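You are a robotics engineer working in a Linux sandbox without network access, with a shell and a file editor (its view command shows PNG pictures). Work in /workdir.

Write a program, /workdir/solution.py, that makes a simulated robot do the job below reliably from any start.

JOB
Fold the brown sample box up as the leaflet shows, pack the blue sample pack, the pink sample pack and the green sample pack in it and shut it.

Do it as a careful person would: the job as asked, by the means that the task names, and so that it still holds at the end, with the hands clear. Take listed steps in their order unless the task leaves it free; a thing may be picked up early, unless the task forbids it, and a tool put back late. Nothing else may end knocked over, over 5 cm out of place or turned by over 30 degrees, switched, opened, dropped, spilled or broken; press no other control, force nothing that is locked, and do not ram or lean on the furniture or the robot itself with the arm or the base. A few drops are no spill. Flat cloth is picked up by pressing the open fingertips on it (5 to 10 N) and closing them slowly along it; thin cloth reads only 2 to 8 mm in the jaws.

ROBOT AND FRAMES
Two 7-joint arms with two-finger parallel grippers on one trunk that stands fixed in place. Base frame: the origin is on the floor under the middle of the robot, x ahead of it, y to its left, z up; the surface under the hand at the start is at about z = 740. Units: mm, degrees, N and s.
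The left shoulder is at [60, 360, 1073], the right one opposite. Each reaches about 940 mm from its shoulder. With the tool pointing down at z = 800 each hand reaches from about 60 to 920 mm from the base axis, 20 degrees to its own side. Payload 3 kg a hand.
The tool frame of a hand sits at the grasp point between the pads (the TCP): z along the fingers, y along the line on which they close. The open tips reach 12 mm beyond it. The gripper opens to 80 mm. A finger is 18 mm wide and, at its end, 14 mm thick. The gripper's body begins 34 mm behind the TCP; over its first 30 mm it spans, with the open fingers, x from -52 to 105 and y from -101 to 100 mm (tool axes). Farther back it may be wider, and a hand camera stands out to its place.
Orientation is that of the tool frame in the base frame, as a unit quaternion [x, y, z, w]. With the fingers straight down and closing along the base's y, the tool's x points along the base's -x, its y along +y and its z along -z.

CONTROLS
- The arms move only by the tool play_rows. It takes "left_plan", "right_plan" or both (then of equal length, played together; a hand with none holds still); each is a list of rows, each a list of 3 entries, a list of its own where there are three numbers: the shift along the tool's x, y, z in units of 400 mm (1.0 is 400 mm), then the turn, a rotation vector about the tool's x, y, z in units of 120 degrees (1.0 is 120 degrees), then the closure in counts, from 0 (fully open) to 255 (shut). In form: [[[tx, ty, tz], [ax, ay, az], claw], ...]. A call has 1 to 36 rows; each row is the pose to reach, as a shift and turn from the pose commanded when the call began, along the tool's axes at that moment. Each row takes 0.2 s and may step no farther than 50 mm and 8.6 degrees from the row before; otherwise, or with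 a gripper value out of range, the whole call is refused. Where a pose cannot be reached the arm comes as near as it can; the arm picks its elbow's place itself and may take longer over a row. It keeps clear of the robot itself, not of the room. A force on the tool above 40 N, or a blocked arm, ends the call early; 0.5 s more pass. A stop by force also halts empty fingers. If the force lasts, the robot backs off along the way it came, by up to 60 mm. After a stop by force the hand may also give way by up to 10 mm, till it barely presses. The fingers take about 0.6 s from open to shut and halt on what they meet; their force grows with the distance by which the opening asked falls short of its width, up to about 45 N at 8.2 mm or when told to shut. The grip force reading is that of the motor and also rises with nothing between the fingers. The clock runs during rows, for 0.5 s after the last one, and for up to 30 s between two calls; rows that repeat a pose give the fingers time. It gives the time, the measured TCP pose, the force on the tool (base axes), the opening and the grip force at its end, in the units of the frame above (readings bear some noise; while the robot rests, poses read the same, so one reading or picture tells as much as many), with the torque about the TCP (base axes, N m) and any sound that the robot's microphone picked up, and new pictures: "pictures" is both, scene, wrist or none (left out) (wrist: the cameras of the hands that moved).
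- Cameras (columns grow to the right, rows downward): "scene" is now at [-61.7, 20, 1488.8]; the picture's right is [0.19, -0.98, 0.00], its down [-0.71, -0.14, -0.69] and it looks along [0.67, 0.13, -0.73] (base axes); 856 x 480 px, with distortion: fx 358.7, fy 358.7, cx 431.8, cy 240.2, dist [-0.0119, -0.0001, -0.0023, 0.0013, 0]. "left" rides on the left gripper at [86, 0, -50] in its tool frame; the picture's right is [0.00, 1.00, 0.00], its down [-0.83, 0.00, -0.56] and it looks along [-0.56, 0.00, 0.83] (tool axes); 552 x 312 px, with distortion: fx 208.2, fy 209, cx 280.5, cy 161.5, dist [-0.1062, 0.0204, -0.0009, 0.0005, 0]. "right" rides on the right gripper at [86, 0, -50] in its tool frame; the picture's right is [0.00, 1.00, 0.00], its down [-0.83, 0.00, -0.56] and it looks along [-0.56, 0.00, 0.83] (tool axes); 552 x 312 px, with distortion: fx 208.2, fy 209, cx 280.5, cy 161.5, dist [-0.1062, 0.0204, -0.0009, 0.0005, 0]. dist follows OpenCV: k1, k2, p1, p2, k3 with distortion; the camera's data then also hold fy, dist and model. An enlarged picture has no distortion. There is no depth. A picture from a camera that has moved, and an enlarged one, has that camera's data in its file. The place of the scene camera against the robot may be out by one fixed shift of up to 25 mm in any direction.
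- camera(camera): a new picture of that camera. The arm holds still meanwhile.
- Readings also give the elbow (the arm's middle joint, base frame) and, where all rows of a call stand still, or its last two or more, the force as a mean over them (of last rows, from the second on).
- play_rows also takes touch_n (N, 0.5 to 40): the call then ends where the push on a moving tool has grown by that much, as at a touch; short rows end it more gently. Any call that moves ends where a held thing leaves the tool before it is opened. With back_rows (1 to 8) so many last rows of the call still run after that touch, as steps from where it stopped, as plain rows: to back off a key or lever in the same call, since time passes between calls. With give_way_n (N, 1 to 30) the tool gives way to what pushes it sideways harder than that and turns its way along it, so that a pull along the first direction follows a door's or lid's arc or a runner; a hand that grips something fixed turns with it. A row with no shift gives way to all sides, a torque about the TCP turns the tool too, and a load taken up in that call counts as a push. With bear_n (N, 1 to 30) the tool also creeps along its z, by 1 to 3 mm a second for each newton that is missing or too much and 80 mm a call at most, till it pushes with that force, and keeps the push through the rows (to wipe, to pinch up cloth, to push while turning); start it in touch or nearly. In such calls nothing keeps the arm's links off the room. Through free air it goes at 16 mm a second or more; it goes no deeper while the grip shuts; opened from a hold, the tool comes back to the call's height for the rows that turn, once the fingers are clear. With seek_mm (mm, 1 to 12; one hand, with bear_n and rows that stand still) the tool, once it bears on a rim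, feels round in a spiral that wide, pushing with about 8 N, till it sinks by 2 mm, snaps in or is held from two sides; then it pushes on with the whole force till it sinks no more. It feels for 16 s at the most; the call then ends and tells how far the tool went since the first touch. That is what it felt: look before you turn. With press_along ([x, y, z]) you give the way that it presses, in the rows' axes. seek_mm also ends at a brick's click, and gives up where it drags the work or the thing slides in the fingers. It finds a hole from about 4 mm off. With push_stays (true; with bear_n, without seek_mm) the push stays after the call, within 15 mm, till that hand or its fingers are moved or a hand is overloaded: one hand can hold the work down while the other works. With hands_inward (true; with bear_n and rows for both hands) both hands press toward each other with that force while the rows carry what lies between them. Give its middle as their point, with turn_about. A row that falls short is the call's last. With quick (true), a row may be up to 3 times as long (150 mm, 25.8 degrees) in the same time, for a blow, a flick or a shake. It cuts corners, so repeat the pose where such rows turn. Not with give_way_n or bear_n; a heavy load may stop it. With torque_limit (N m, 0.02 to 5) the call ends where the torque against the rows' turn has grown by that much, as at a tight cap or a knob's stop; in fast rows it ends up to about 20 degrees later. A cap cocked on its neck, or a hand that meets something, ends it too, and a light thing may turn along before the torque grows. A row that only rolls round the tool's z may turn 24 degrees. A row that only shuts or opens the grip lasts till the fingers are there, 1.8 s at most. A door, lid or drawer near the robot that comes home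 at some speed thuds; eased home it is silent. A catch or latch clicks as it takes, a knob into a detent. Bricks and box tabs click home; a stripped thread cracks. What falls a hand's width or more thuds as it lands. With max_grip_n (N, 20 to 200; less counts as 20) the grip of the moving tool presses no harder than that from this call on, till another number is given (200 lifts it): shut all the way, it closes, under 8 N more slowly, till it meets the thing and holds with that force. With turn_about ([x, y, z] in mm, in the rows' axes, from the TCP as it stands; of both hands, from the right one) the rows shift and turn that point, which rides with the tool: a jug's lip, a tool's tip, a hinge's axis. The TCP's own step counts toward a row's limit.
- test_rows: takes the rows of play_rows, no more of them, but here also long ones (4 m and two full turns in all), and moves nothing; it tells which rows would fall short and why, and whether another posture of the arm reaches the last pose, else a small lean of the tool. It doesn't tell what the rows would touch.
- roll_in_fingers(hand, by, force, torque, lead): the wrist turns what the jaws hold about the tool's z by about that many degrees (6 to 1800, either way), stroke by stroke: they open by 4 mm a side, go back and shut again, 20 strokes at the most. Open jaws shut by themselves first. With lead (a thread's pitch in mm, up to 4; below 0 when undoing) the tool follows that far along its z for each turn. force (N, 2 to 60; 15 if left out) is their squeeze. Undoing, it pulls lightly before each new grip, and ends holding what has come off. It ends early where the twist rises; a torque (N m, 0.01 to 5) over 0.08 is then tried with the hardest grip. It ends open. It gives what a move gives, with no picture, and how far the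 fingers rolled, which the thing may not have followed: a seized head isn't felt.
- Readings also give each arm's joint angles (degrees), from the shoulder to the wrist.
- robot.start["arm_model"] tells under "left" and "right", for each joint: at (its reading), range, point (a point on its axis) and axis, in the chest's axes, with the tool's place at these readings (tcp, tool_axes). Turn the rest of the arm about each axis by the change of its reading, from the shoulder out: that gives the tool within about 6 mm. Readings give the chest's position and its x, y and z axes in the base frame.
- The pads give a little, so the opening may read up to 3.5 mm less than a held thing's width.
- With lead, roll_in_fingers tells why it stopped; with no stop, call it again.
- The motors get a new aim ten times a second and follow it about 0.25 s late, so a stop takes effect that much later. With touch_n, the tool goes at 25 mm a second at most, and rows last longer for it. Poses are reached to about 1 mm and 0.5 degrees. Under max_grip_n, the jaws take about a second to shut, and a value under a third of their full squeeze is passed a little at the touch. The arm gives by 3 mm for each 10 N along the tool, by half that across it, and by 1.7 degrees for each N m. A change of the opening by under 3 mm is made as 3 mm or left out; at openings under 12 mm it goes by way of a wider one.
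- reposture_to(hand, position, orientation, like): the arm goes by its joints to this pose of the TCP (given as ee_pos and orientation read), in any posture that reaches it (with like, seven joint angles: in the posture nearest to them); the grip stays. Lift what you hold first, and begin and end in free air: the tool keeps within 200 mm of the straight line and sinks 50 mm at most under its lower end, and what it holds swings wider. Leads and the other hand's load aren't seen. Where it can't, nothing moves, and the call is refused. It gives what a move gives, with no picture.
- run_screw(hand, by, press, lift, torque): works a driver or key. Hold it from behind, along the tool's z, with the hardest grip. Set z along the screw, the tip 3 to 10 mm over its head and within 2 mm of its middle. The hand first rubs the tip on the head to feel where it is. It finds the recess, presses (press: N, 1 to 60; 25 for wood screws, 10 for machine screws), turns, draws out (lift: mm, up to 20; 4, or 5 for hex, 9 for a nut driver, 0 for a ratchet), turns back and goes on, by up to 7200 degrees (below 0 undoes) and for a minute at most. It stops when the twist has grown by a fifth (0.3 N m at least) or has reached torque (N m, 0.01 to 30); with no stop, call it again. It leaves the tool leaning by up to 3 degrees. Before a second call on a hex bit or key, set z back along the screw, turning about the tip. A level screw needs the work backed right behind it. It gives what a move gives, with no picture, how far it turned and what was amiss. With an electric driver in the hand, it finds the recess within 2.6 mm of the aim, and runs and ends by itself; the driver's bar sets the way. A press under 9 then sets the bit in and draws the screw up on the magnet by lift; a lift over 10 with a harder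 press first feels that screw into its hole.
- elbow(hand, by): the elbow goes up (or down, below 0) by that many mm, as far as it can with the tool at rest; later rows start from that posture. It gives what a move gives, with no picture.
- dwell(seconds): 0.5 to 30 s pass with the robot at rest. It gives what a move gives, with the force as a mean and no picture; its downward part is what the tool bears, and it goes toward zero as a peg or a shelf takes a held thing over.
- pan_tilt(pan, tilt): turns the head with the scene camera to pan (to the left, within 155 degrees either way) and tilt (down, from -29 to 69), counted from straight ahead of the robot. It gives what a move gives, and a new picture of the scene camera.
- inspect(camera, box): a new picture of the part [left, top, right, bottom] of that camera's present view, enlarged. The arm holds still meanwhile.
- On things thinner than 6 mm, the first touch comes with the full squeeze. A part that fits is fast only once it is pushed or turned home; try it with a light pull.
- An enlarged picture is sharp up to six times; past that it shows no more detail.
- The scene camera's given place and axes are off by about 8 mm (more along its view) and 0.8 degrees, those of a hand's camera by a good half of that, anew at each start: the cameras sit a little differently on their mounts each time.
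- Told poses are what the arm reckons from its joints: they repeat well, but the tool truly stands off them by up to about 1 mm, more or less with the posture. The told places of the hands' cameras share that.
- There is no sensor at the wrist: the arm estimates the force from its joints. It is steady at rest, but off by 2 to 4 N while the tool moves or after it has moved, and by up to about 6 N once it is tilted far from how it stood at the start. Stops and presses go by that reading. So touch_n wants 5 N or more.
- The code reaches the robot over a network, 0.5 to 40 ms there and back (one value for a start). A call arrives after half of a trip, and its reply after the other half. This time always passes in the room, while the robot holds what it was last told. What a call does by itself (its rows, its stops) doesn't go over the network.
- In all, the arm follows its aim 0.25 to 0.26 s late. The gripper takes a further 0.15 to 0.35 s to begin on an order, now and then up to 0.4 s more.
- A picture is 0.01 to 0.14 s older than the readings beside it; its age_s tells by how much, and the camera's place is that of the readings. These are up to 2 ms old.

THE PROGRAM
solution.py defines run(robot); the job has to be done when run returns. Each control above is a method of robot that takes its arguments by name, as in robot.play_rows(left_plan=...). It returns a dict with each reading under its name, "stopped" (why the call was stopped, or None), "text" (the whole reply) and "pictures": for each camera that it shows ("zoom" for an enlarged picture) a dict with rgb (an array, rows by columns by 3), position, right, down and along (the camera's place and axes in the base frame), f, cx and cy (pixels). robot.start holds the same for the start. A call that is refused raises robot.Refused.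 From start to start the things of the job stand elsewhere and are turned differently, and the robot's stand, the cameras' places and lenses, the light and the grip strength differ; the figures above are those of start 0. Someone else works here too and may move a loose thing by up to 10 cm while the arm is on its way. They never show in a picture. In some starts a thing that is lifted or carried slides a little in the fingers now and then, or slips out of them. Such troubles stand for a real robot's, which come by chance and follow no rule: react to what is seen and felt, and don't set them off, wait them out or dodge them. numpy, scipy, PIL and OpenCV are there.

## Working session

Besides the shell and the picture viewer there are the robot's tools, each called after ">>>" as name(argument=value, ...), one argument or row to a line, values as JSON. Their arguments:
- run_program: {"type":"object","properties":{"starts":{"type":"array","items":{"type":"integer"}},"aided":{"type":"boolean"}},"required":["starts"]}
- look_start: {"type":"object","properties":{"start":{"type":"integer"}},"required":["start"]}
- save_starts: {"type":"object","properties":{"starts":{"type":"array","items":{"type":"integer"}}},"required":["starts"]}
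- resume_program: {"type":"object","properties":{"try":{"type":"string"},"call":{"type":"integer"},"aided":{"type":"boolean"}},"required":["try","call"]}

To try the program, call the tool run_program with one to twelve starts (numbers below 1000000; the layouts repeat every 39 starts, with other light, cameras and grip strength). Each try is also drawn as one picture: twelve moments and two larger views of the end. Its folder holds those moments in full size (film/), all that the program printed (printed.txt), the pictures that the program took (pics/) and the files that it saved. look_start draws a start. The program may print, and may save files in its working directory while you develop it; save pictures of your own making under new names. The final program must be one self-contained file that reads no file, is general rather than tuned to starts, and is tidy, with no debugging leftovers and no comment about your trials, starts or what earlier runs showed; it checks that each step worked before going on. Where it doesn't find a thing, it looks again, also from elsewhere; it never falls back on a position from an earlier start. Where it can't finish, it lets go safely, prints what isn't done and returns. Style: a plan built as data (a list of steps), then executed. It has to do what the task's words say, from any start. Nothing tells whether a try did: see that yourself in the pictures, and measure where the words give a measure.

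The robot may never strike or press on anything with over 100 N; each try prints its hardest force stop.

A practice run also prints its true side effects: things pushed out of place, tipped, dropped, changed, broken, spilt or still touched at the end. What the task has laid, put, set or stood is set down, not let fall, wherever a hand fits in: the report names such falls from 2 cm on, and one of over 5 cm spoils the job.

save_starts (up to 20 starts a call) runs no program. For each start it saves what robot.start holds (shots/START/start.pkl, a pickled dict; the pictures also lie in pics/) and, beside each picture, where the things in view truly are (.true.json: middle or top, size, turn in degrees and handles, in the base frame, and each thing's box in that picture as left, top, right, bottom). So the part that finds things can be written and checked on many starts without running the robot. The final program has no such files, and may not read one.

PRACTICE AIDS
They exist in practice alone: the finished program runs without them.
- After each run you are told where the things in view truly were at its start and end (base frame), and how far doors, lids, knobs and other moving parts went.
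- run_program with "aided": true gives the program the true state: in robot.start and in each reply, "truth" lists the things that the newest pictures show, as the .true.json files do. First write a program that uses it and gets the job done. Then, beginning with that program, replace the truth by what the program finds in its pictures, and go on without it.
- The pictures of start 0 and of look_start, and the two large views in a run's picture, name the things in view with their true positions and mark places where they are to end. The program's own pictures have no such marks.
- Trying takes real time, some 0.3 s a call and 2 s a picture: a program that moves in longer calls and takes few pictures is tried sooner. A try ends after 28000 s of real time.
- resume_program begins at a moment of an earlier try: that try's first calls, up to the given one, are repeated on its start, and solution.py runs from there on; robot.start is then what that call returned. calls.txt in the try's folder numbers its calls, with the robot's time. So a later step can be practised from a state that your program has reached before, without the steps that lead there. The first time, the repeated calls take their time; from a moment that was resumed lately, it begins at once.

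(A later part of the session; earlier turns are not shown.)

View /workdir/m.png

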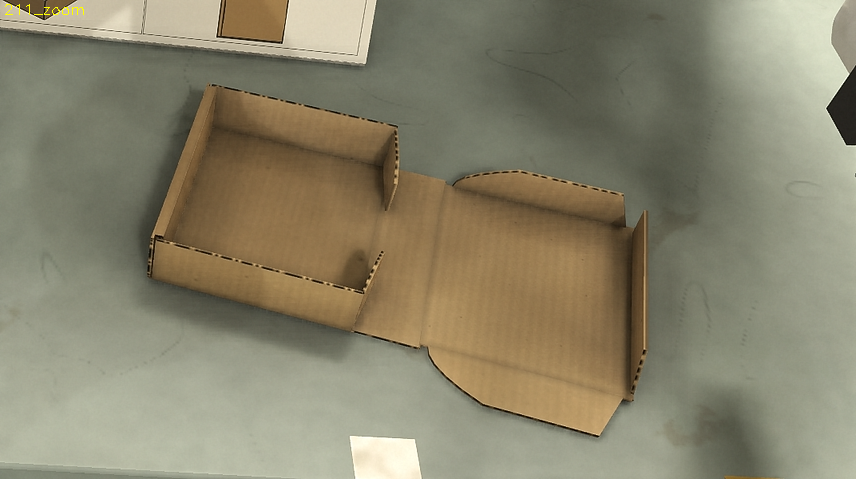

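```bash
cd /workdir; ls; cat mk L; cat dev/lib0.py dev/lib1.py dev/lib2.py
```

```text
L
arm.py
dev
dump.py
geo.py
m.png
mk
mont.py
pics
rect.py
runs
shots
solution.py
start0
#!/bin/bash
cd /workdir; cat dev/lib0.py dev/lib1.py dev/lib2.py dev/$1.py > solution.py
#!/bin/bash
d=$(ls -d /workdir/runs/* | tail -1); cat $d/log.txt | cut -c1-260
import numpy as np, cv2, pickle, time
from scipy.spatial.transform import Rotation as Rot, Slerp
np.set_printoptions(precision=1,suppress=True,linewidth=200)
A=lambda *v: np.array(v,float)
def unit(v): v=np.asarray(v,float); return v/np.linalg.norm(v)
def rot(axis,deg): return Rot.from_rotvec(unit(axis)*np.radians(deg)).as_matrix()
def frame(z,x):
    z=unit(z); x=unit(np.asarray(x,float)-z*np.dot(x,z)); return np.column_stack([x,np.cross(z,x),z])
class Rig:
    def __init__(s,robot):
        s.robot=robot; s.r=robot.start; s.cmd={}; s.gap={}; s.truth={}
        s.take(robot.start)
        for h in('left','right'):
            s.cmd[h]=s.pose(h); s.gap[h]=80. if s.r[h+'_grip_width']>75 else (0. if s.r[h+'_grip_width']<3 else s.r[h+'_grip_width'])
    def take(s,r):
        if 'left_ee_pos' in r: s.r=r
        for t in r.get('truth') or []: s.truth[t['name'].replace('brown sample box ','')]=dict(t,t=r.get('clock'))
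        return r
    def pose(s,h): return np.array(s.r[h+'_ee_pos']),Rot.from_quat(s.r[h+'_orientation']).as_matrix()
    def force(s,h): return np.array(s.r[h+'_wrist_force'])
    def move(s,paths,step=45.,turn=8.,**kw):
        """paths: hand -> list of (p,R,gap); equal lengths"""
        hands=list(paths); n=len(paths[hands[0]]); rows={h:[] for h in hands}
        cur={h:(*s.cmd[h],s.gap[h]) for h in hands}
        for i in range(n):
            k=1
            for h in hands:
                p,R,g=paths[h][i]
                k=max(k,int(np.ceil(np.linalg.norm(p-cur[h][0])/step)),int(np.ceil(np.degrees(Rot.from_matrix(cur[h][1].T@R).magnitude())/turn)))
            for h in hands:
                p,R,g=paths[h][i]; p0,R0,g0=cur[h]; g=g0 if g is None else g
                rv=Rot.from_matrix(R0.T@R).as_rotvec()
                for j in range(1,k+1):
                    rows[h].append((p0+(p-p0)*j/k,R0@Rot.from_rotvec(rv*j/k).as_matrix(),g))
                cur[h]=(p,R,g)
        N=len(rows[hands[0]]); a=0
        while a<N:
            b=min(N,a+36); args=dict(kw)
            for h in hands:
                for j in range(a+1,b):
                    if np.degrees(Rot.from_matrix(s.cmd[h][1].T@rows[h][j][1]).magnitude())>115: b=j;break
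            for h in hands:
                p0,R0=s.cmd[h]
                args[h+'_plan']=[[(R0.T@(p-p0)/400).tolist(),(np.degrees(Rot.from_matrix(R0.T@R).as_rotvec())/120).tolist(),int(round(255*(1-g/80)))] for p,R,g in rows[h][a:b]]
            if b<N: args.pop('pictures',None)
            r=s.take(s.robot.play_rows(**args))
            for h in hands:
                s.cmd[h]=rows[h][b-1][:2]; s.gap[h]=rows[h][b-1][2]
            if r['stopped'] or 'out of reach' in r['text']:
                for h in hands:
                    if r['stopped'] or h+' hand out of reach' in r['text']: s.cmd[h]=s.pose(h)
                return r
            a=b
        return r
    def test(s,paths):
        args={}
        for h,ps in paths.items():
            p0,R0=s.cmd[h]
            args[h+'_plan']=[[(R0.T@(p-p0)/400).tolist(),(np.degrees(Rot.from_matrix(R0.T@R).as_rotvec())/120).tolist(),int(round(255*(1-(s.gap[h] if g is None else g)/80)))] for p,R,g in ps]
        return s.robot.test_rows(**args)
    def go(s,h,p=None,R=None,g=None,**kw):
        p=s.cmd[h][0] if p is None else np.asarray(p,float); R=s.cmd[h][1] if R is None else R
        return s.move({h:[(p,R,g)]},**kw)
    def cam(s,c): return s.take(s.robot.camera(camera=c))
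    def zoom(s,c,box): return s.take(s.robot.inspect(camera=c,box=[int(b) for b in box]))
    def angles(s): return ' '.join(f"{''.join(w[0] for w in n.split()).upper()}={t['now']:.0f}{'' if t['t']==s.r['clock'] else '?'}" for n,t in sorted(s.truth.items()) if 'now' in t)
def project(c,P):
    d=np.asarray(P,float)-c['position']; z=d@c['along']; x=d@c['right']/z; y=d@c['down']/z
    if 'dist' in c:
        k1,k2,p1,p2,k3=c['dist']; r2=x*x+y*y; q=1+k1*r2+k2*r2*r2+k3*r2**3
        x,y=x*q+2*p1*x*y+p2*(r2+2*x*x),y*q+p1*(r2+2*y*y)+2*p2*x*y
    return np.stack([x*c['f']+c['cx'],y*c.get('fy',c['f'])+c['cy']],-1)
DOWN=frame([0,0,-1],[-1,0,0])
class Box:
    def __init__(s,c,yaw): s.c=A(c[0],c[1],740); s.R=rot([0,0,1],yaw); s.yaw=yaw
    def __call__(s,x,y=None,z=None): return s.c+s.R@(A(x,y,z) if y is not None else np.asarray(x,float))
    def inv(s,p): return s.R.T@(np.asarray(p)-s.c)
    def F(s,z,x): return s.R@frame(z,x)
def truebox(g):
    c=np.array(g.truth['brown sample box']['centre']); yaw=g.truth['brown sample box']['yaw']
    return Box(c,yaw)
LOG=open('log.txt','w')
def log(*a): print(*a,file=LOG,flush=True)
def st(g,B,tag='',hands='LR'):
    r=g.r; b=g.truth.get('brown sample box',{}); o=f"{tag}"
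    f=lambda v:'['+' '.join(f'{x:.1f}' for x in v)+']'
    for H,h in (('L','left'),('R','right')):
        if H in hands: o+=f" {H}{f(B.inv(r[h+'_ee_pos']))} f{f(B.R.T@g.force(h))} w{r[h+'_grip_width']:.0f}"
    an=' '.join(f"{''.join(w[0] for w in n.split()).upper()}={t['now']:.0f}" for n,t in sorted(g.truth.items()) if 'now' in t and t['t']==r['clock'] and abs(t['now'])>1.4)
    c=B.inv(b.get('centre',[0,0,0]))
    log(o,'|',an,f"| box {c[0]:.0f} {c[1]:.0f} {c[2]:.0f} y{(b.get('yaw',0)-B.yaw+180)%360-180:.0f} t{b.get('tilt')}", (r['stopped'] or '')[:170], *[l[:400] for l in r['text'].split('\n') if not l.startswith(('left_','right_','clock','chest','head pan','stopped in','truth','left joints allow','right joints allow'))])
def view(g,B,c=(0,0,20),w=110):
    if not hasattr(g,'sc'): g.sc=g.robot.start.get('pictures',{}).get('scene') or g.cam('scene')['pictures']['scene']
    sc=g.sc
    u=project(sc,B(*c)); g.zoom('scene',[u[0]-w,u[1]-w*.56,u[0]+w,u[1]+w*.56])

TIP=11.7; FT=14.
class Crease:
    """o: point on hinge line at table level (box frame), u: outward; xdir: where the tool x points"""
    def __init__(s,B,o,u,xdir): s.B=B; s.o=A(*o,0); s.u=A(*u,0); s.x=A(*xdir,0); s.w=A(0,0,1)
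    def pose(s,roll,pt,tool=(0,0)):
        r=np.radians(roll); out=s.u*np.cos(r)+s.w*np.sin(r); z=s.u*np.sin(r)-s.w*np.cos(r)
        p=s.o+s.u*pt[0]+s.w*pt[1]-out*tool[0]-z*tool[1]
        return s.B(p),s.B.F(z,s.x)

UP=A(0,0,1); T=2.7; HW=9.
def split(R,h):
    """yaw from DOWN (unwrapped for this hand) and tilt vector"""
    z=R[:,2]; ax=np.cross(-UP,z); n=np.linalg.norm(ax)
    tv=ax/n*np.arctan2(n,-z[2]) if n>1e-9 else ax*0
    x=Rot.from_rotvec(-tv).apply(R[:,0]); yaw=np.degrees(np.arctan2(-x[1],-x[0])); mid=-90 if h=='left' else 90
    return (yaw-mid+180)%360-180+mid,tv
def travel(g,goals,high=None,**kw): return g.move(route(g,goals,high),**kw)
def route(g,goals,high=None):
    """rise, cross over with joint-7 aware turning, come down"""
    paths={}; n=1
    for h,(p,R,gap) in goals.items():
        n=max(n,int(abs(split(R,h)[0]-split(g.cmd[h][1],h)[0])//30)+1)
    for h,(p,R,gap) in goals.items():
        p0,R0=g.cmd[h]; (y0,t0),(y1,t1)=split(R0,h),split(R,h)
        z=max(high or 0,p0[2],p[2]); a=A(p0[0],p0[1],z); b=A(p[0],p[1],z)
        paths[h]=[(a,R0,None)]+[(a+(b-a)*k,Rot.from_rotvec(t0+(t1-t0)*k).as_matrix()@rot(UP,y0+(y1-y0)*k)@DOWN,gap) for k in np.arange(1,n+1)/n]+[(p,R,gap)]
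    return paths
REST=[-115.6,49.4,96,144.3,-59.5,61.2,-67.3]
def restpose(h): k=1 if h=='left' else -1; return A(470,500*k,930),rot(UP,-90*k)@DOWN
def park(g,*hs,reset=False):
    if not reset: travel(g,{h:(*restpose(h),None) for h in hs},high=860)
    for h in hs:
        if np.abs(A(*g.r[h+'_joint angles'])-REST).max()>8:
            p,R=restpose(h); g.take(g.robot.reposture_to(hand=h,position=p.tolist(),orientation=Rot.from_matrix(R).as_quat().tolist(),like=REST)); g.cmd[h]=(p,R)
            log('repost',h,g.r[h+'_joint angles'],g.r[h+'_ee_pos'],g.r['clock'])
def hold(g,B,h,pt,cam,lean,deg,gap=0,h0=T):
    l=unit(A(*lean,0)); z=-UP*np.cos(np.radians(deg))-l*np.sin(np.radians(deg))
    R=B.F(z,A(*cam,0))
    cs=[R@A(a*HW,b*(FT+gap/2),TIP) for a in(-1,1) for b in (-1,1)]
    low=min(c[2] for c in cs); c=np.mean([c for c in cs if c[2]<low+.5],0)
    return lambda dz:(B(*pt,h0+dz)-c,R,gap)
def mroll(g,h,C):
    z=C.B.R.T@g.pose(h)[1][:,2]; return np.degrees(np.arctan2(z@C.u,-z[2]))

def bear(g,want,base,k=2.6,tol=1.5,n=4):
    """want: hand -> (direction, force)"""
    for i in range(n):
        err={h:f+(g.force(h)-base[h])@d for h,(d,f) in want.items()}
        mv={h:[(g.cmd[h][0]+want[h][0]*np.clip(e/k,-6,6),g.cmd[h][1],None)] for h,e in err.items() if abs(e)>tol}
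        if not mv: return
        g.move(mv,step=2)
class Flap:
    """hinge through o (box xy), pointing along u when flat, length L; the hand leans along side by rho"""
    def __init__(s,B,o,u,L,side=(0,0),rho=0,psi=20): s.psi=psi; s.B=B; s.o=A(*o,T/2); s.u=unit(A(*u,0)); s.L=L; s.side=A(*side,0); s.rho=rho
    def pose(s,pu,pz,lean=0):
        R=frame(-UP,s.u); k=np.sign(R[:,1]@s.side)
        R=rot(np.cross(UP,s.u),lean)@R@rot(UP,k*s.psi)@rot((1,0,0),k*s.rho)
        return s.B(s.o+s.u*pu+UP*pz-R@A(-HW,k*FT,TIP)),s.B.R@R,0
    def pt(s,a,r):
        t=np.radians(a); return A(r*np.cos(t)+T/2*np.sin(t),r*np.sin(t)-T/2*np.cos(t))
    def push(s,a,deep=13,pre=6,lean=0):
        l=np.radians(lean)
        if a<=90-lean: return s.pose(*(s.pt(a,s.L)-A(pre,0)-deep*A(np.sin(l),np.cos(l))),lean)
        t=np.radians(a); return s.pose(*(s.pt(a,s.L-deep)+pre*A(-np.sin(t),np.cos(t))),lean)
def lift(g,hl,hh,o,u,L,hp,side,rho=15,N=13,first=42,top=112,press=22,hdeg=22,hcam=None,hlean=None,cuts=()):
    B=truebox(g); u=A(*u); side=A(*side); U=B.R@A(*u,0)
    H=hold(g,B,hh,hp,-u if hcam is None else hcam,-side if hlean is None else hlean,hdeg); F=Flap(B,o,u,L,side,rho)
    travel(g,{hh:H(6),hl:F.pose(L+5,4)},high=840); st(g,B,'hover')
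    base={h:g.force(h) for h in (hl,hh)}
    g.move({hh:[H(-7)],hl:[F.pose(L+5,-2.3)]},step=4)
    bear(g,{hh:(-UP,press),hl:(-UP,2)},base); st(g,B,'down')
    g.go(hl,g.cmd[hl][0]-U*10,step=2)
    bear(g,{hl:(-U,N)},base,k=1.8); st(g,B,'in')
    p,R=g.cmd[hl]; d=(g.pose(hl)[0]-p)@U; rows=[]
    for a in range(3,first+1,3):
        q=F.pt(a,L-d)-F.pt(0,L-d); rows.append((p+U*q[0]+UP*q[1],R,0))
        if a in cuts: g.move({hl:rows}); rows=[]; st(g,B,f'a{a}')
    if rows: g.move({hl:rows})
    st(g,B,f'first d{d:.1f}')
    a0=first-22
    g.move({hl:[F.pose(*(F.pt(first-10,L)+A(8,4))),F.pose(L+8,F.pt(a0,L)[1]),F.pose(L+5,F.pt(a0,L)[1]-13)]},step=10); st(g,B,'again',hl[0].upper())
    rows=[]
    for a in [*range(a0,top,5),top]:
        rows.append(F.push(a))
        if a in cuts: g.move({hl:rows}); rows=[]; st(g,B,f'b{a}')
    if rows: g.move({hl:rows})
    st(g,B,'top')
    back=[F.push(a,pre=0) for a in np.linspace(top,top-32,4)]
    g.move({hl:back+[(back[-1][0]+UP*50,R,0)],hh:[(*g.cmd[hh],0)]*4+[H(70)]}); st(g,B,'off')
def fork(g,h,o,u,L,xdir,a0=58,tops=(112,),ins=22):
    B=truebox(g); C=Crease(B,o,u,xdir); H=h[0].upper()
    def at(a,r,gap,off=0,roll=None):
        t=np.radians(a); return (*C.pose(a-90 if roll is None else roll,(r*np.cos(t)+off*np.sin(t),T/2+r*np.sin(t)-off*np.cos(t)),(0,TIP)),gap)
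    travel(g,{h:at(a0,L+15,50,8)},high=860); st(g,B,'fork',H)
    g.move({h:[at(a0,L-ins,50,8)]},step=15); st(g,B,'over',H)
    g.move({h:[at(a0,L-ins,0)]*3}); st(g,B,'shut',H)
    last=a0
    for a in tops:
        g.move({h:[at(b,L-ins,0) for b in np.linspace(last,a,8)[1:]]}); st(g,B,f'f{a}',H)
        last=a-22
        g.move({h:[at(last,L-ins,0),at(last,L-ins,20),at(last,L-ins,20)]}); st(g,B,'  rel',H)
        if a!=tops[-1]: g.move({h:[at(last,L-ins,0)]*3})
    g.move({h:[at(last,L+40,20)]}); st(g,B,'off',H)
FAR=((70,130),(0,12))

def crease(g,hl,hh,o,u,L,hp,side,top,rho=12,hdeg=12,N=8,first=50,press=22,wait=5,hcam=None,hlean=None,cuts=(),lean=((40,90),(0,20))):
    B=truebox(g); u=A(*u); side=A(*side); U=B.R@A(*u,0); sync(g)
    H=hold(g,B,hh,hp,-u if hcam is None else hcam,-side if hlean is None else hlean,hdeg); F=Flap(B,o,u,L,side,rho)
    travel(g,{hh:H(6),hl:F.pose(L+5,4)},high=850)
    base={h:g.force(h) for h in (hl,hh)}
    g.move({hh:[H(-7)],hl:[F.pose(L+5,-2.3)]},step=4)
    bear(g,{hh:(-UP,press),hl:(-UP,2)},base)
    g.go(hl,g.cmd[hl][0]-U*9,step=2)
    bear(g,{hl:(-U,N)},base,k=1.8); st(g,B,'in')
    p,R=g.cmd[hl]; d=(g.pose(hl)[0]-p)@U; rows=[]
    for a in range(3,first+1,3):
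        q=F.pt(a,L-d)-F.pt(0,L-d); rows.append((p+U*q[0]+UP*q[1],R,0))
    g.move({hl:rows}); st(g,B,f'first d{d:.1f}',hl[0].upper())
    a0=first-30
    g.move({hl:[F.pose(*(F.pt(first-10,L)+A(8,4))),F.pose(L+8,F.pt(a0,L)[1]),F.pose(L+5,max(0,F.pt(a0,L)[1]-13))]},step=10); st(g,B,'again',hl[0].upper())
    rows=[]
    for a in [*range(a0,top,5),top]:
        rows.append(F.push(a,pre=np.interp(a,[60,120],[6,2]),lean=np.interp(a,*lean)))
        if a in cuts: g.move({hl:rows}); rows=[]; st(g,B,f'b{a}',hl[0].upper())
    if rows: g.move({hl:rows})
    g.take(g.robot.dwell(seconds=wait)); st(g,B,'top')
    back=[F.push(a,pre=0,lean=np.interp(a,*lean)) for a in np.linspace(top,top*.55,6)]
    g.move({hl:back+[(back[-1][0]+UP*50,back[-1][1],0)],hh:[(*g.cmd[hh],0)]*6+[H(70)]}); st(g,B,'off','')

def earpose(B,sx,sy,e,rho,off=0,sig=79,zt=24):
    """closed fingers, long axis along box x, camera away from the tray; a corner touches the ear"""
    s=np.radians(sig); t=np.radians(e)
    er=A(sx*np.cos(s),0,np.sin(s)); n=A(-sx*np.sin(s),0,np.cos(s)); y=A(0,sy,0)
    d=y*np.cos(t)+n*np.sin(t); m=y*np.sin(t)-n*np.cos(t)
    r=np.interp(e,[60,90],[42,zt-4])
    c=A(sx*91.5,sy*78.2,T/2)+er*r+d*rho+m*(T/2+off)
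    k=np.interp(e,[75,105],[1,-1])
    p=A(c[0]+sx*FT*k,c[1]+sy*HW,zt+TIP)
    return B(p),B.F(-UP,y),0
def ears(g,hl,hh,sy,hp,top=165,wait=5,cuts=()):
    B=truebox(g); H=hold(g,B,hh,hp,(0,-sy),(0,-sy),0)
    for i,sx in enumerate((-1,1)):
        E=lambda e,off=0:earpose(B,sx,sy,e,40,off)
        if i==0:
            travel(g,{hh:H(6),hl:E(0,8)},high=850); base={hh:g.force(hh)}
            g.move({hh:[H(-7)]},step=4); bear(g,{hh:(-UP,20)},base)
        else: travel(g,{hl:E(0,8)},high=820)
        st(g,B,'at')
        rows=[]
        for e in [*range(0,top,10),top]:
            rows.append(E(e))
            if e in cuts: g.move({hl:rows}); rows=[]; st(g,B,f'e{e}',hl[0].upper())
        g.move({hl:rows}); g.take(g.robot.dwell(seconds=wait)); st(g,B,'top',hl[0].upper())
        back=[E(e) for e in np.linspace(top,80,6)]
        g.move({hl:back+[(back[-1][0]+UP*50,back[-1][1],0)]}); st(g,B,'off','')
    g.move({hh:[H(70)]})

def sync(g,*hs):
    for h in hs or ('left','right'): g.cmd[h]=g.pose(h)
def earfork(B,sx,sy,e,gap,k,sig=82,rho=30,r=26,up=0):
    s=np.radians(sig); t=np.radians(e)
    er=A(sx*np.cos(s),0,np.sin(s)); n=A(-sx*np.sin(s),0,np.cos(s)); y=A(0,sy,0)
    d=y*np.cos(t)+n*np.sin(t)
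    return B(A(sx*91.5,sy*78.2,T/2)+er*(r+TIP+up)+d*rho),B.F(-er,d*k),gap
def ears(g,hl,hh,sy,hp,top=150,wait=5,cuts=()):
    B=truebox(g); H=hold(g,B,hh,hp,(0,-sy),(0,-sy),0); sync(g)
    for i,sx in enumerate((-1,1)):
        E=lambda e,gap,up=0:earfork(B,sx,sy,e,gap,1,up=up)
        if i==0:
            travel(g,{hh:H(6),hl:E(0,30)},high=850); base={hh:g.force(hh)}
            g.move({hh:[H(-7)]},step=4); bear(g,{hh:(-UP,20)},base)
        else: travel(g,{hl:E(0,30)},high=830)
        g.move({hl:[E(0,0)]}); st(g,B,'at')
        rows=[]
        for e in np.linspace(0,top,20)[1:]:
            rows.append(E(e,0))
            if len(rows)>=7 and cuts: g.move({hl:rows}); rows=[]; st(g,B,f'e{e:.0f}',hl[0].upper())
        g.move({hl:rows}); g.take(g.robot.dwell(seconds=wait)); st(g,B,'top',hl[0].upper())
        g.move({hl:[E(e,0) for e in np.linspace(top,90,9)[1:]]}); st(g,B,'back',hl[0].upper())
        g.move({hl:[E(90,20)]*3+[E(90,20,50)]}); st(g,B,'off',''); log(g.r[hl+'_joint angles'])
    g.move({hh:[H(70)]})

def sidegrip(B,sx,y,gap,up=0,sig=86,r=24,tilt=0):
    s=np.radians(sig); er=A(sx*np.cos(s),0,np.sin(s)); t=np.radians(tilt)
    z=-er*np.cos(t)-A(0,1,0)*np.sin(t)
    return B(A(sx*91.5,y,T/2)+er*(r+up)-z*TIP),B.F(z,A(0,1,0)),gap

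def chain(a1,a2,d):
    D=lambda a:A(-np.cos(np.radians(a)),np.sin(np.radians(a)))
    return A(-81.6,T/2)+48.1*D(a1)+6.8*D(a1+a2)+d*D(a1+2*a2)+T/2*D(a1+2*a2-90)
def jaw(B,x,pt,tau,gap,at='Ai',cam=1):
    t=np.radians(tau); z=A(0,np.sin(t),-np.cos(t)); o=A(0,-np.cos(t),-np.sin(t))
    k={'Ao':FT+gap/2,'Ai':gap/2,'mid':0,'Bi':-gap/2}[at]
    return B(A(x,*pt)+o*k-z*TIP),B.F(z,A(cam,0,0)),gap
```

```bash
cd /workdir; for e in e11 e13 e16 e17 e18 e19; do echo "#### $e"; cat dev/$e.py; done
```

```text
#### e11
def run(robot):
    g=Rig(robot); B=truebox(g); st(g,B)
    park(g,'left','right',reset=True)
    crease(g,'left','right',(91.5,-20),(1,0),48.1,(-35,20),(0,-1),142,cuts=(130,))
    crease(g,'right','left',(-91.5,20),(-1,0),48.1,(35,-20),(0,1),142,cuts=(130,),lean=FAR)
    park(g,'left','right'); st(g,B,'end')
    view(g,truebox(g))
#### e13
def run(robot):
    g=Rig(robot); g.cam('scene'); B=truebox(g); st(g,B)
    ears(g,'left','right',-1,(0,190),cuts=1)
    ears(g,'right','left',1,(0,-160))
    park(g,'left','right'); g.cam('scene'); st(g,B,'end')
    view(g,truebox(g))
#### e16
def run(robot):
    g=Rig(robot); g.cam('scene'); B=truebox(g); st(g,B)
    F=Flap(B,(0,-81.6),(0,-1),102.1,(1,0),12); U=B.R@A(0,-1,0); L=F.L; H=hold(g,B,'right',(0,35),(-1,0),(0,1),0)
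    travel(g,{'right':H(6),'left':F.pose(L+6,4)},high=850)
    base={h:g.force(h) for h in ('left','right')}
    g.move({'right':[H(-7)],'left':[F.pose(L+6,-2.3)]},step=4)
    bear(g,{'left':(-UP,2),'right':(-UP,22)},base); st(g,B,'down')
    g.go('left',g.cmd['left'][0]-U*9,step=2)
    bear(g,{'left':(-U,7)},base,k=1.8); st(g,B,'in','L')
    p,R=g.cmd['left']; d=(g.pose('left')[0]-p)@U; rows=[]
    for a in range(2,67,2):
        q=F.pt(a,L-d-min(a/10,1.5))-F.pt(0,L-d); rows.append((p+U*q[0]+UP*q[1],R,0))
        if a in (20,40,66): g.move({'left':rows}); rows=[]; st(g,B,f'a{a}','L')
    g.go('left',g.cmd['left'][0]+U*75+UP*5,step=15); st(g,B,'off','L')
    g.move({'right':[H(80)]}); X=-45; G=35
    J=lambda pt,tau,at,gap=G:jaw(B,X,pt,tau,gap,at)
    travel(g,{'right':sidegrip(B,1,50,30,tilt=15),'left':J((-195,32),0,'Ao')},high=870)
    g.move({'right':[sidegrip(B,1,50,0,tilt=15)]}); g.move({'right':[sidegrip(B,1,50,0,-3,tilt=15)]}); st(g,B,'pinch')
    def go(tag,rows): g.move({'left':rows},step=8); st(g,B,tag,'L')
    go('raise',[J(chain(a,0,47)-A(0,12),0,'Ao') for a in (30,40,50,60)])
    go('up',[J(chain(a,b,37),t,'Ao') for a,b,t in ((68,3,5),(78,5,10),(91,7,20))])
    go('over',[J(chain(92,b,37),20,'Ao') for b in (12,17,22)])
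    go('over2',[J(chain(92,b,38),20,'Ao') for b in (27,33)])
    go('flat',[J(chain(91,b,25),20,'Ai') for b in (38,43,47)]); view(g,B,(0,-70,40),60)
    go('down',[J((-83.5,z),t,'Bi') for z,t in ((34,16),(30,11))])
    go('down',[J((-83.5,z),t,'Bi') for z,t in ((25,5),(20,0))]); view(g,B,(0,-70,40),60)
    go('pinch1',[J((-83.5,17),0,'Bi',22)]*3)
    go('pinch2',[J((-78.2,15),0,'mid',0)]*5); view(g,B,(0,-70,40),60)
    go('open',[J((-78.2,15),0,'mid',40)]*4)
    g.move({'left':[J((-78.2,80),0,'mid',40)]}); st(g,B,'away','L'); view(g,B,(0,-70,40),60)
#### e17
def run(robot):
    g=Rig(robot); g.cam('scene'); B=truebox(g); st(g,B); X=-45
    g.gap['left']=35; g.gap['right']=0
    J=lambda pt,tau,at,gap:jaw(B,X,pt,tau,gap,at)
    def go(tag,rows): g.move({'left':rows},step=4); st(g,B,tag,'L')
    go('pinch1',[J((-83.5,17),0,'Bi',22)]*3)
    go('pinch2',[J((-77.5,15),0,'mid',13)]*4)
    g.move({'right':[(*g.cmd['right'],30)]*3+[(g.cmd['right'][0]+A(0,-40,70),g.cmd['right'][1],30)]}); st(g,B,'rel')
    for z in (9,6,4,2,0):
        go(f'z{z}',[J((-77.8,z),0,'mid',13)])
    go('shut',[J((-77.8,0),0,'mid',0)]*3); view(g,B,(0,-70,40),60)
    go('open',[J((-78.2,4),0,'mid',40)]*4)
    g.move({'left':[J((-78.2,80),0,'mid',40)]}); st(g,B,'away','L'); view(g,B,(0,-70,40),60)
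#### e18
def run(robot):
    g=Rig(robot); g.cam('scene'); B=truebox(g); st(g,B); X=-10
    g.gap['left']=40; g.gap['right']=30
    park(g,'right')
    J=lambda pt,tau,at,gap:jaw(B,X,pt,tau,gap,at)
    def go(tag,rows): g.move({'left':rows},step=4); st(g,B,tag,'L')
    go('over',[J((-78,60),0,'mid',0)]*2)
    for z in (50,46,43,40,38,36):
        go(f'z{z}',[J((-78,z),0,'mid',0)]); log({k:g.truth[k]['now'] for k in('wall top','inner wall','left side','front wall')},g.truth['inner wall']['centre'],g.truth['inner wall']['pivot'])
    log(g.r.keys(),g.r['text'][-600:])
    go('off',[J((-78,70),0,'mid',0)]); park(g,'left'); g.cam('scene'); st(g,B); view(g,B,(60,-78,30),40); view(g,B,(-60,-78,30),40)
#### e19
def run(robot):
    g=Rig(robot); g.cam('scene'); B=truebox(g); st(g,B)
    crease(g,'left','right',(87,205),(1,0),39.5,(-45,230),(0,-1),165,cuts=(130,150))
    crease(g,'right','left',(-87,225),(-1,0),39.5,(35,190),(0,1),165,cuts=(130,150),lean=FAR)
    park(g,'left','right')
    crease(g,'right','left',(0,282.6),(0,1),39.4,(0,170),(1,0),170,rho=0,hlean=(0,-1),hdeg=12,cuts=(130,150),lean=((40,90),(0,15)))
    park(g,'left','right'); g.cam('scene'); st(g,B,'end')
    view(g,truebox(g),(0,110,20),120)
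```

```bash
cd /workdir; ls runs | tail -5; ls runs/038_start30 runs/038_start30/pics; cat runs/038_start30/log.txt | cut -c1-250; ls pics; cat shots/30/pics/000_scene.true.json | python3 -c "
import json,sys
d=json.load(sys.stdin)
print(type(d))
for t in (d if isinstance(d,list) else d.get('things',d)): print(t)
" | cut -c1-420
```

```text
034_start30
035_start30
036_start30
037_start30
038_start30
runs/038_start30:
calls.txt
film
film.png
log.txt
pics
printed.txt
solution.py

runs/038_start30/pics:
156_scene.json
156_scene.png
157_scene.json
157_scene.png
210_scene.json
210_scene.png
211_zoom.json
211_zoom.png
 L[269.4 -599.7 191.8] f[-0.3 0.4 -1.2] w0 R[11.1 365.9 191.0] f[-0.1 0.2 1.4] w30 |  | box 0 0 2 y0 t0  taken
in L[138.1 212.8 14.4] f[9.0 -3.4 5.1] w0 R[-43.7 219.9 15.3] f[5.8 4.7 21.3] w0 | IW=94 LBE=81 LS=89 RBE=80 RFE=90 RS=89 | box 0 0 2 y0 t0 
first d3.3 L[124.1 211.9 40.6] f[-1.6 -0.5 -0.3] w0 | IW=94 LBE=81 LS=89 RBE=80 RFE=90 RS=89 | box -2 -1 2 y0 t0 
again L[144.1 212.4 15.7] f[-0.5 1.1 -0.1] w0 | IW=94 LBE=81 LS=89 RBE=80 RFE=90 RS=89 | box -2 -1 2 y0 t0 
b130 L[85.9 211.9 29.9] f[-1.7 1.0 -1.7] w0 | IW=94 LBE=81 LS=89 RBE=80 RFE=90 RS=89 | box -4 -0 2 y0 t0 
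b150 L[80.6 212.7 22.3] f[-0.8 0.1 -2.4] w0 | IW=94 LBE=81 LS=89 RBE=80 RFE=90 RS=89 | box -4 -0 2 y0 t0 
top L[78.3 212.8 17.5] f[1.5 1.7 2.2] w0 R[-46.9 219.9 15.4] f[-4.5 2.6 19.5] w0 | IW=94 LBE=81 LS=89 RBE=80 RFE=90 RS=89 | box -4 -0 2 y0 t0 
off | IW=94 LBE=81 LS=89 RBE=80 RFE=90 RS=89 | box -3 0 2 y0 t0 
in L[33.1 202.9 14.8] f[8.6 -4.4 23.5] w0 R[-139.8 217.8 15.5] f[-5.8 0.5 0.8] w0 | IW=94 LBE=81 LS=89 RBE=80 RFE=90 RS=89 | box -2 1 2 y0 t0 
first d1.3 R[-125.8 217.0 43.5] f[-0.3 -0.1 -1.2] w0 | IW=94 LBE=81 LLW=4 LS=89 RBE=80 RFE=90 RS=89 | box -3 2 2 y0 t0 
again R[-142.9 216.9 15.5] f[-1.0 2.9 -0.3] w0 | IW=94 LBE=81 LLW=4 LS=89 RBE=80 RFE=90 RS=89 | box -3 2 2 y0 t0 
b130 R[-85.2 217.5 35.5] f[-2.4 1.9 3.4] w0 | IW=94 LBE=81 LLW=128 LS=89 RBE=80 RFE=90 RS=89 | box -3 3 2 y-1 t0 
b150 R[-78.7 217.6 28.1] f[1.4 2.4 4.0] w0 | IW=94 LBE=81 LLW=149 LS=89 RBE=80 RFE=90 RS=89 | box -3 3 2 y-1 t0 
top L[33.9 204.1 15.0] f[8.3 -2.3 23.6] w0 R[-75.8 217.6 20.7] f[1.1 1.6 3.4] w0 | IW=94 LBE=81 LLW=166 LS=89 RBE=80 RFE=90 RS=89 | box -3 3 2 y-1 t0 
off | IW=94 LBE=81 LLW=97 LS=89 RBE=80 RS=89 WT=85 | box -2 1 2 y-1 t0 
repost left [-115.7, 48.9, 96.0, 144.3, -59.1, 60.8, -67.6] [469.9, 499.7, 929.9] 301.6
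in L[1.9 172.9 15.9] f[4.6 -5.5 14.1] w0 R[-9.8 334.8 12.4] f[1.2 9.5 3.2] w0 | IW=94 LBE=81 LLW=97 LS=89 RBE=80 RS=89 WT=85 | box -1 1 2 y0 t0 
first d2.5 R[-9.4 322.0 39.9] f[-0.6 1.9 -2.0] w0 | IW=94 LBE=81 LLW=97 LS=89 LF=9 RBE=80 RS=89 WT=85 | box -1 -0 2 y0 t0 
again R[-9.8 340.8 15.2] f[-0.1 -0.1 -0.4] w0 | IW=94 LBE=81 LLW=97 LS=89 LF=9 RBE=80 RS=89 WT=85 | box -1 1 2 y0 t0 
b130 R[-10.5 282.1 33.5] f[0.0 3.2 5.0] w0 | IW=94 LBE=81 LLW=97 LS=89 LF=124 RBE=80 RS=89 WT=85 | box -2 -2 2 y1 t0 
b150 R[-10.6 275.8 26.1] f[-1.2 0.7 5.4] w0 | IW=94 LBE=81 LLW=97 LS=89 LF=144 RBE=80 RS=89 WT=85 | box -2 -2 2 y1 t0 
top L[0.8 171.7 15.9] f[3.4 -6.8 14.3] w0 R[-10.6 271.8 18.1] f[-1.4 0.9 5.7] w0 | IW=94 LBE=81 LLW=97 LS=89 LF=165 RBE=80 RS=89 WT=85 | box -2 -2 2 y0 t0 
off | IW=94 LBE=81 LLW=97 LS=89 LF=97 RBE=80 RS=89 WT=85 | box -1 -0 2 y0 t0 
repost left [-115.9, 48.6, 96.1, 144.4, -59.1, 60.6, -67.5] [469.4, 500.2, 929.7] 348.4
end L[270.0 -599.7 189.7] f[-0.2 -0.7 -2.7] w0 R[10.8 366.8 191.8] f[0.2 -0.3 1.6] w0 |  | box -7 1 2 y-1 t0 
<class 'dict'>
{'name': 'brown sample box', 'centre': [572.0, -144.0, 741.0], 'size': [183.0, 163.0, 3.0], 'yaw': 167.0, 'tilt': 0, 'foot_top_z': [740.0, 743.0], 'box': [465, 219, 529, 277]}
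{'name': 'blue sample pack', 'centre': [436.0, 266.0, 749.0], 'size': [104.0, 40.0, 18.0], 'yaw': 95.0, 'tilt': 0, 'foot_top_z': [740.0, 758.0], 'box': [329, 268, 370, 284]}
{'name': 'brown sample box inside', 'top': [572.0, -146.0, 743.0], 'size': [156.0, 126.0], 'yaw': 167.0}
{'name': 'pink sample pack', 'centre': [534.0, 167.0, 749.0], 'size': [104.0, 40.0, 18.0], 'yaw': -6.0, 'tilt': 0, 'foot_top_z': [740.0, 758.0], 'box': [379, 234, 402, 265]}
{'name': 'green sample pack', 'centre': [673.0, 184.0, 749.0], 'size': [104.0, 40.0, 18.0], 'yaw': -93.0, 'tilt': 0, 'foot_top_z': [740.0, 758.0], 'box': [375, 208, 409, 223]}
{'name': 'brown sample box right side', 'centre': [459.0, -119.0, 741.0], 'moves': 'turns', 'axis': [0.22, 0.98, 0.0], 'pivot': [483.0, -124.0, 741.0], 'now': 0.0, 'shut_open': [90.0, 0.0], 'box': [461, 264, 523, 291]}
{'name': 'brown sample box back wall', 'centre': [549.0, -248.0, 741.0], 'moves': 'turns', 'axis': [-0.98, 0.22, 0.0], 'pivot': [554.0, -224.0, 741.0], 'now': -0.0, 'shut_open': [90.0, 0.0], 'box': [523, 230, 546, 281]}
{'name': 'brown sample box right back ear', 'centre': [436.0, -221.0, 741.0], 'handles': [[436.0, -242.0, 741.0]], 'moves': 'turns', 'axis': [-0.98, 0.22, 0.0], 'pivot': [442.0, -195.0, 741.0], 'now': 0.0, 'shut_open': [90.0, 0.0], 'box': [520, 278, 543, 294]}
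{'name': 'brown sample box front wall', 'centre': [596.0, -41.0, 741.0], 'moves': 'turns', 'axis': [0.98, -0.22, 0.0], 'pivot': [590.0, -65.0, 741.0], 'now': -0.0, 'shut_open': [90.0, 0.0], 'box': [448, 216, 477, 264]}
{'name': 'brown sample box right front ear', 'centre': [483.0, -14.0, 741.0], 'handles': [[493.0, 7.0, 741.0]], 'moves': 'turns', 'axis': [0.98, -0.22, 0.0], 'pivot': [476.0, -42.0, 741.0], 'now': -0.0, 'shut_open': [90.0, 0.0], 'box': [442, 260, 465, 277]}
{'name': 'brown sample box left side', 'centre': [685.0, -170.0, 741.0], 'moves': 'turns', 'axis': [-0.22, -0.98, 0.0], 'pivot': [662.0, -165.0, 741.0], 'now': 0.0, 'shut_open': [90.0, 0.0], 'box': [479, 209, 530, 229]}
{'name': 'brown sample box wall top', 'centre': [602.0, -15.0, 741.0], 'moves': 'turns', 'axis': [0.98, -0.22, 0.0], 'pivot': [601.0, -18.0, 741.0], 'now': -0.0, 'shut_open': [90.0, 0.0], 'box': [446, 217, 462, 260]}
{'name': 'brown sample box left back ear', 'centre': [662.0, -273.0, 741.0], 'handles': [[648.0, -290.0, 741.0]], 'moves': 'turns', 'axis': [-0.98, 0.22, 0.0], 'pivot': [668.0, -246.0, 741.0], 'now': 0.0, 'shut_open': [90.0, 0.0], 'box': [528, 219, 548, 233]}
{'name': 'brown sample box lid', 'centre': [527.0, -346.0, 741.0], 'moves': 'turns', 'axis': [-0.98, 0.22, 0.0], 'pivot': [544.0, -271.0, 741.0], 'now': 0.0, 'shut_open': [90.0, 0.0], 'box': [542, 234, 602, 294]}
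{'name': 'brown sample box right lid wing', 'centre': [423.0, -325.0, 741.0], 'handles': [[408.0, -333.0, 741.0]], 'moves': 'turns', 'axis': [0.22, 0.98, 0.0], 'pivot': [442.0, -326.0, 741.0], 'now': 0.0, 'shut_open': [90.0, 0.0], 'box': [543, 280, 599, 305]}
{'name': 'brown sample box inner wall', 'centre': [608.0, 12.0, 741.0], 'handles': [[611.0, 27.0, 741.0]], 'moves': 'turns', 'axis': [0.98, -0.22, 0.0], 'pivot': [602.0, -11.0, 741.0], 'now': 0.0, 'shut_open': [90.0, 0.0], 'box': [430, 214, 460, 259]}
```

```bash
cd /workdir; ls runs/001*/pics | head -30; ls runs/002*/pics | head -30; ls runs/001* runs/002*; cat runs/038_start30/printed.txt | head; ls shots/30 shots/30/pics
```

```text
shots/30:
pics
start.pkl

shots/30/pics:
000_left.json
000_left.png
000_left.true.json
000_right.json
000_right.png
000_right.true.json
000_scene.json
000_scene.png
000_scene.true.jsonls: cannot access 'runs/001*/pics': No such file or directory
ls: cannot access 'runs/002*/pics': No such file or directory
ls: cannot access 'runs/001*': No such file or directory
ls: cannot access 'runs/002*': No such file or directory
```

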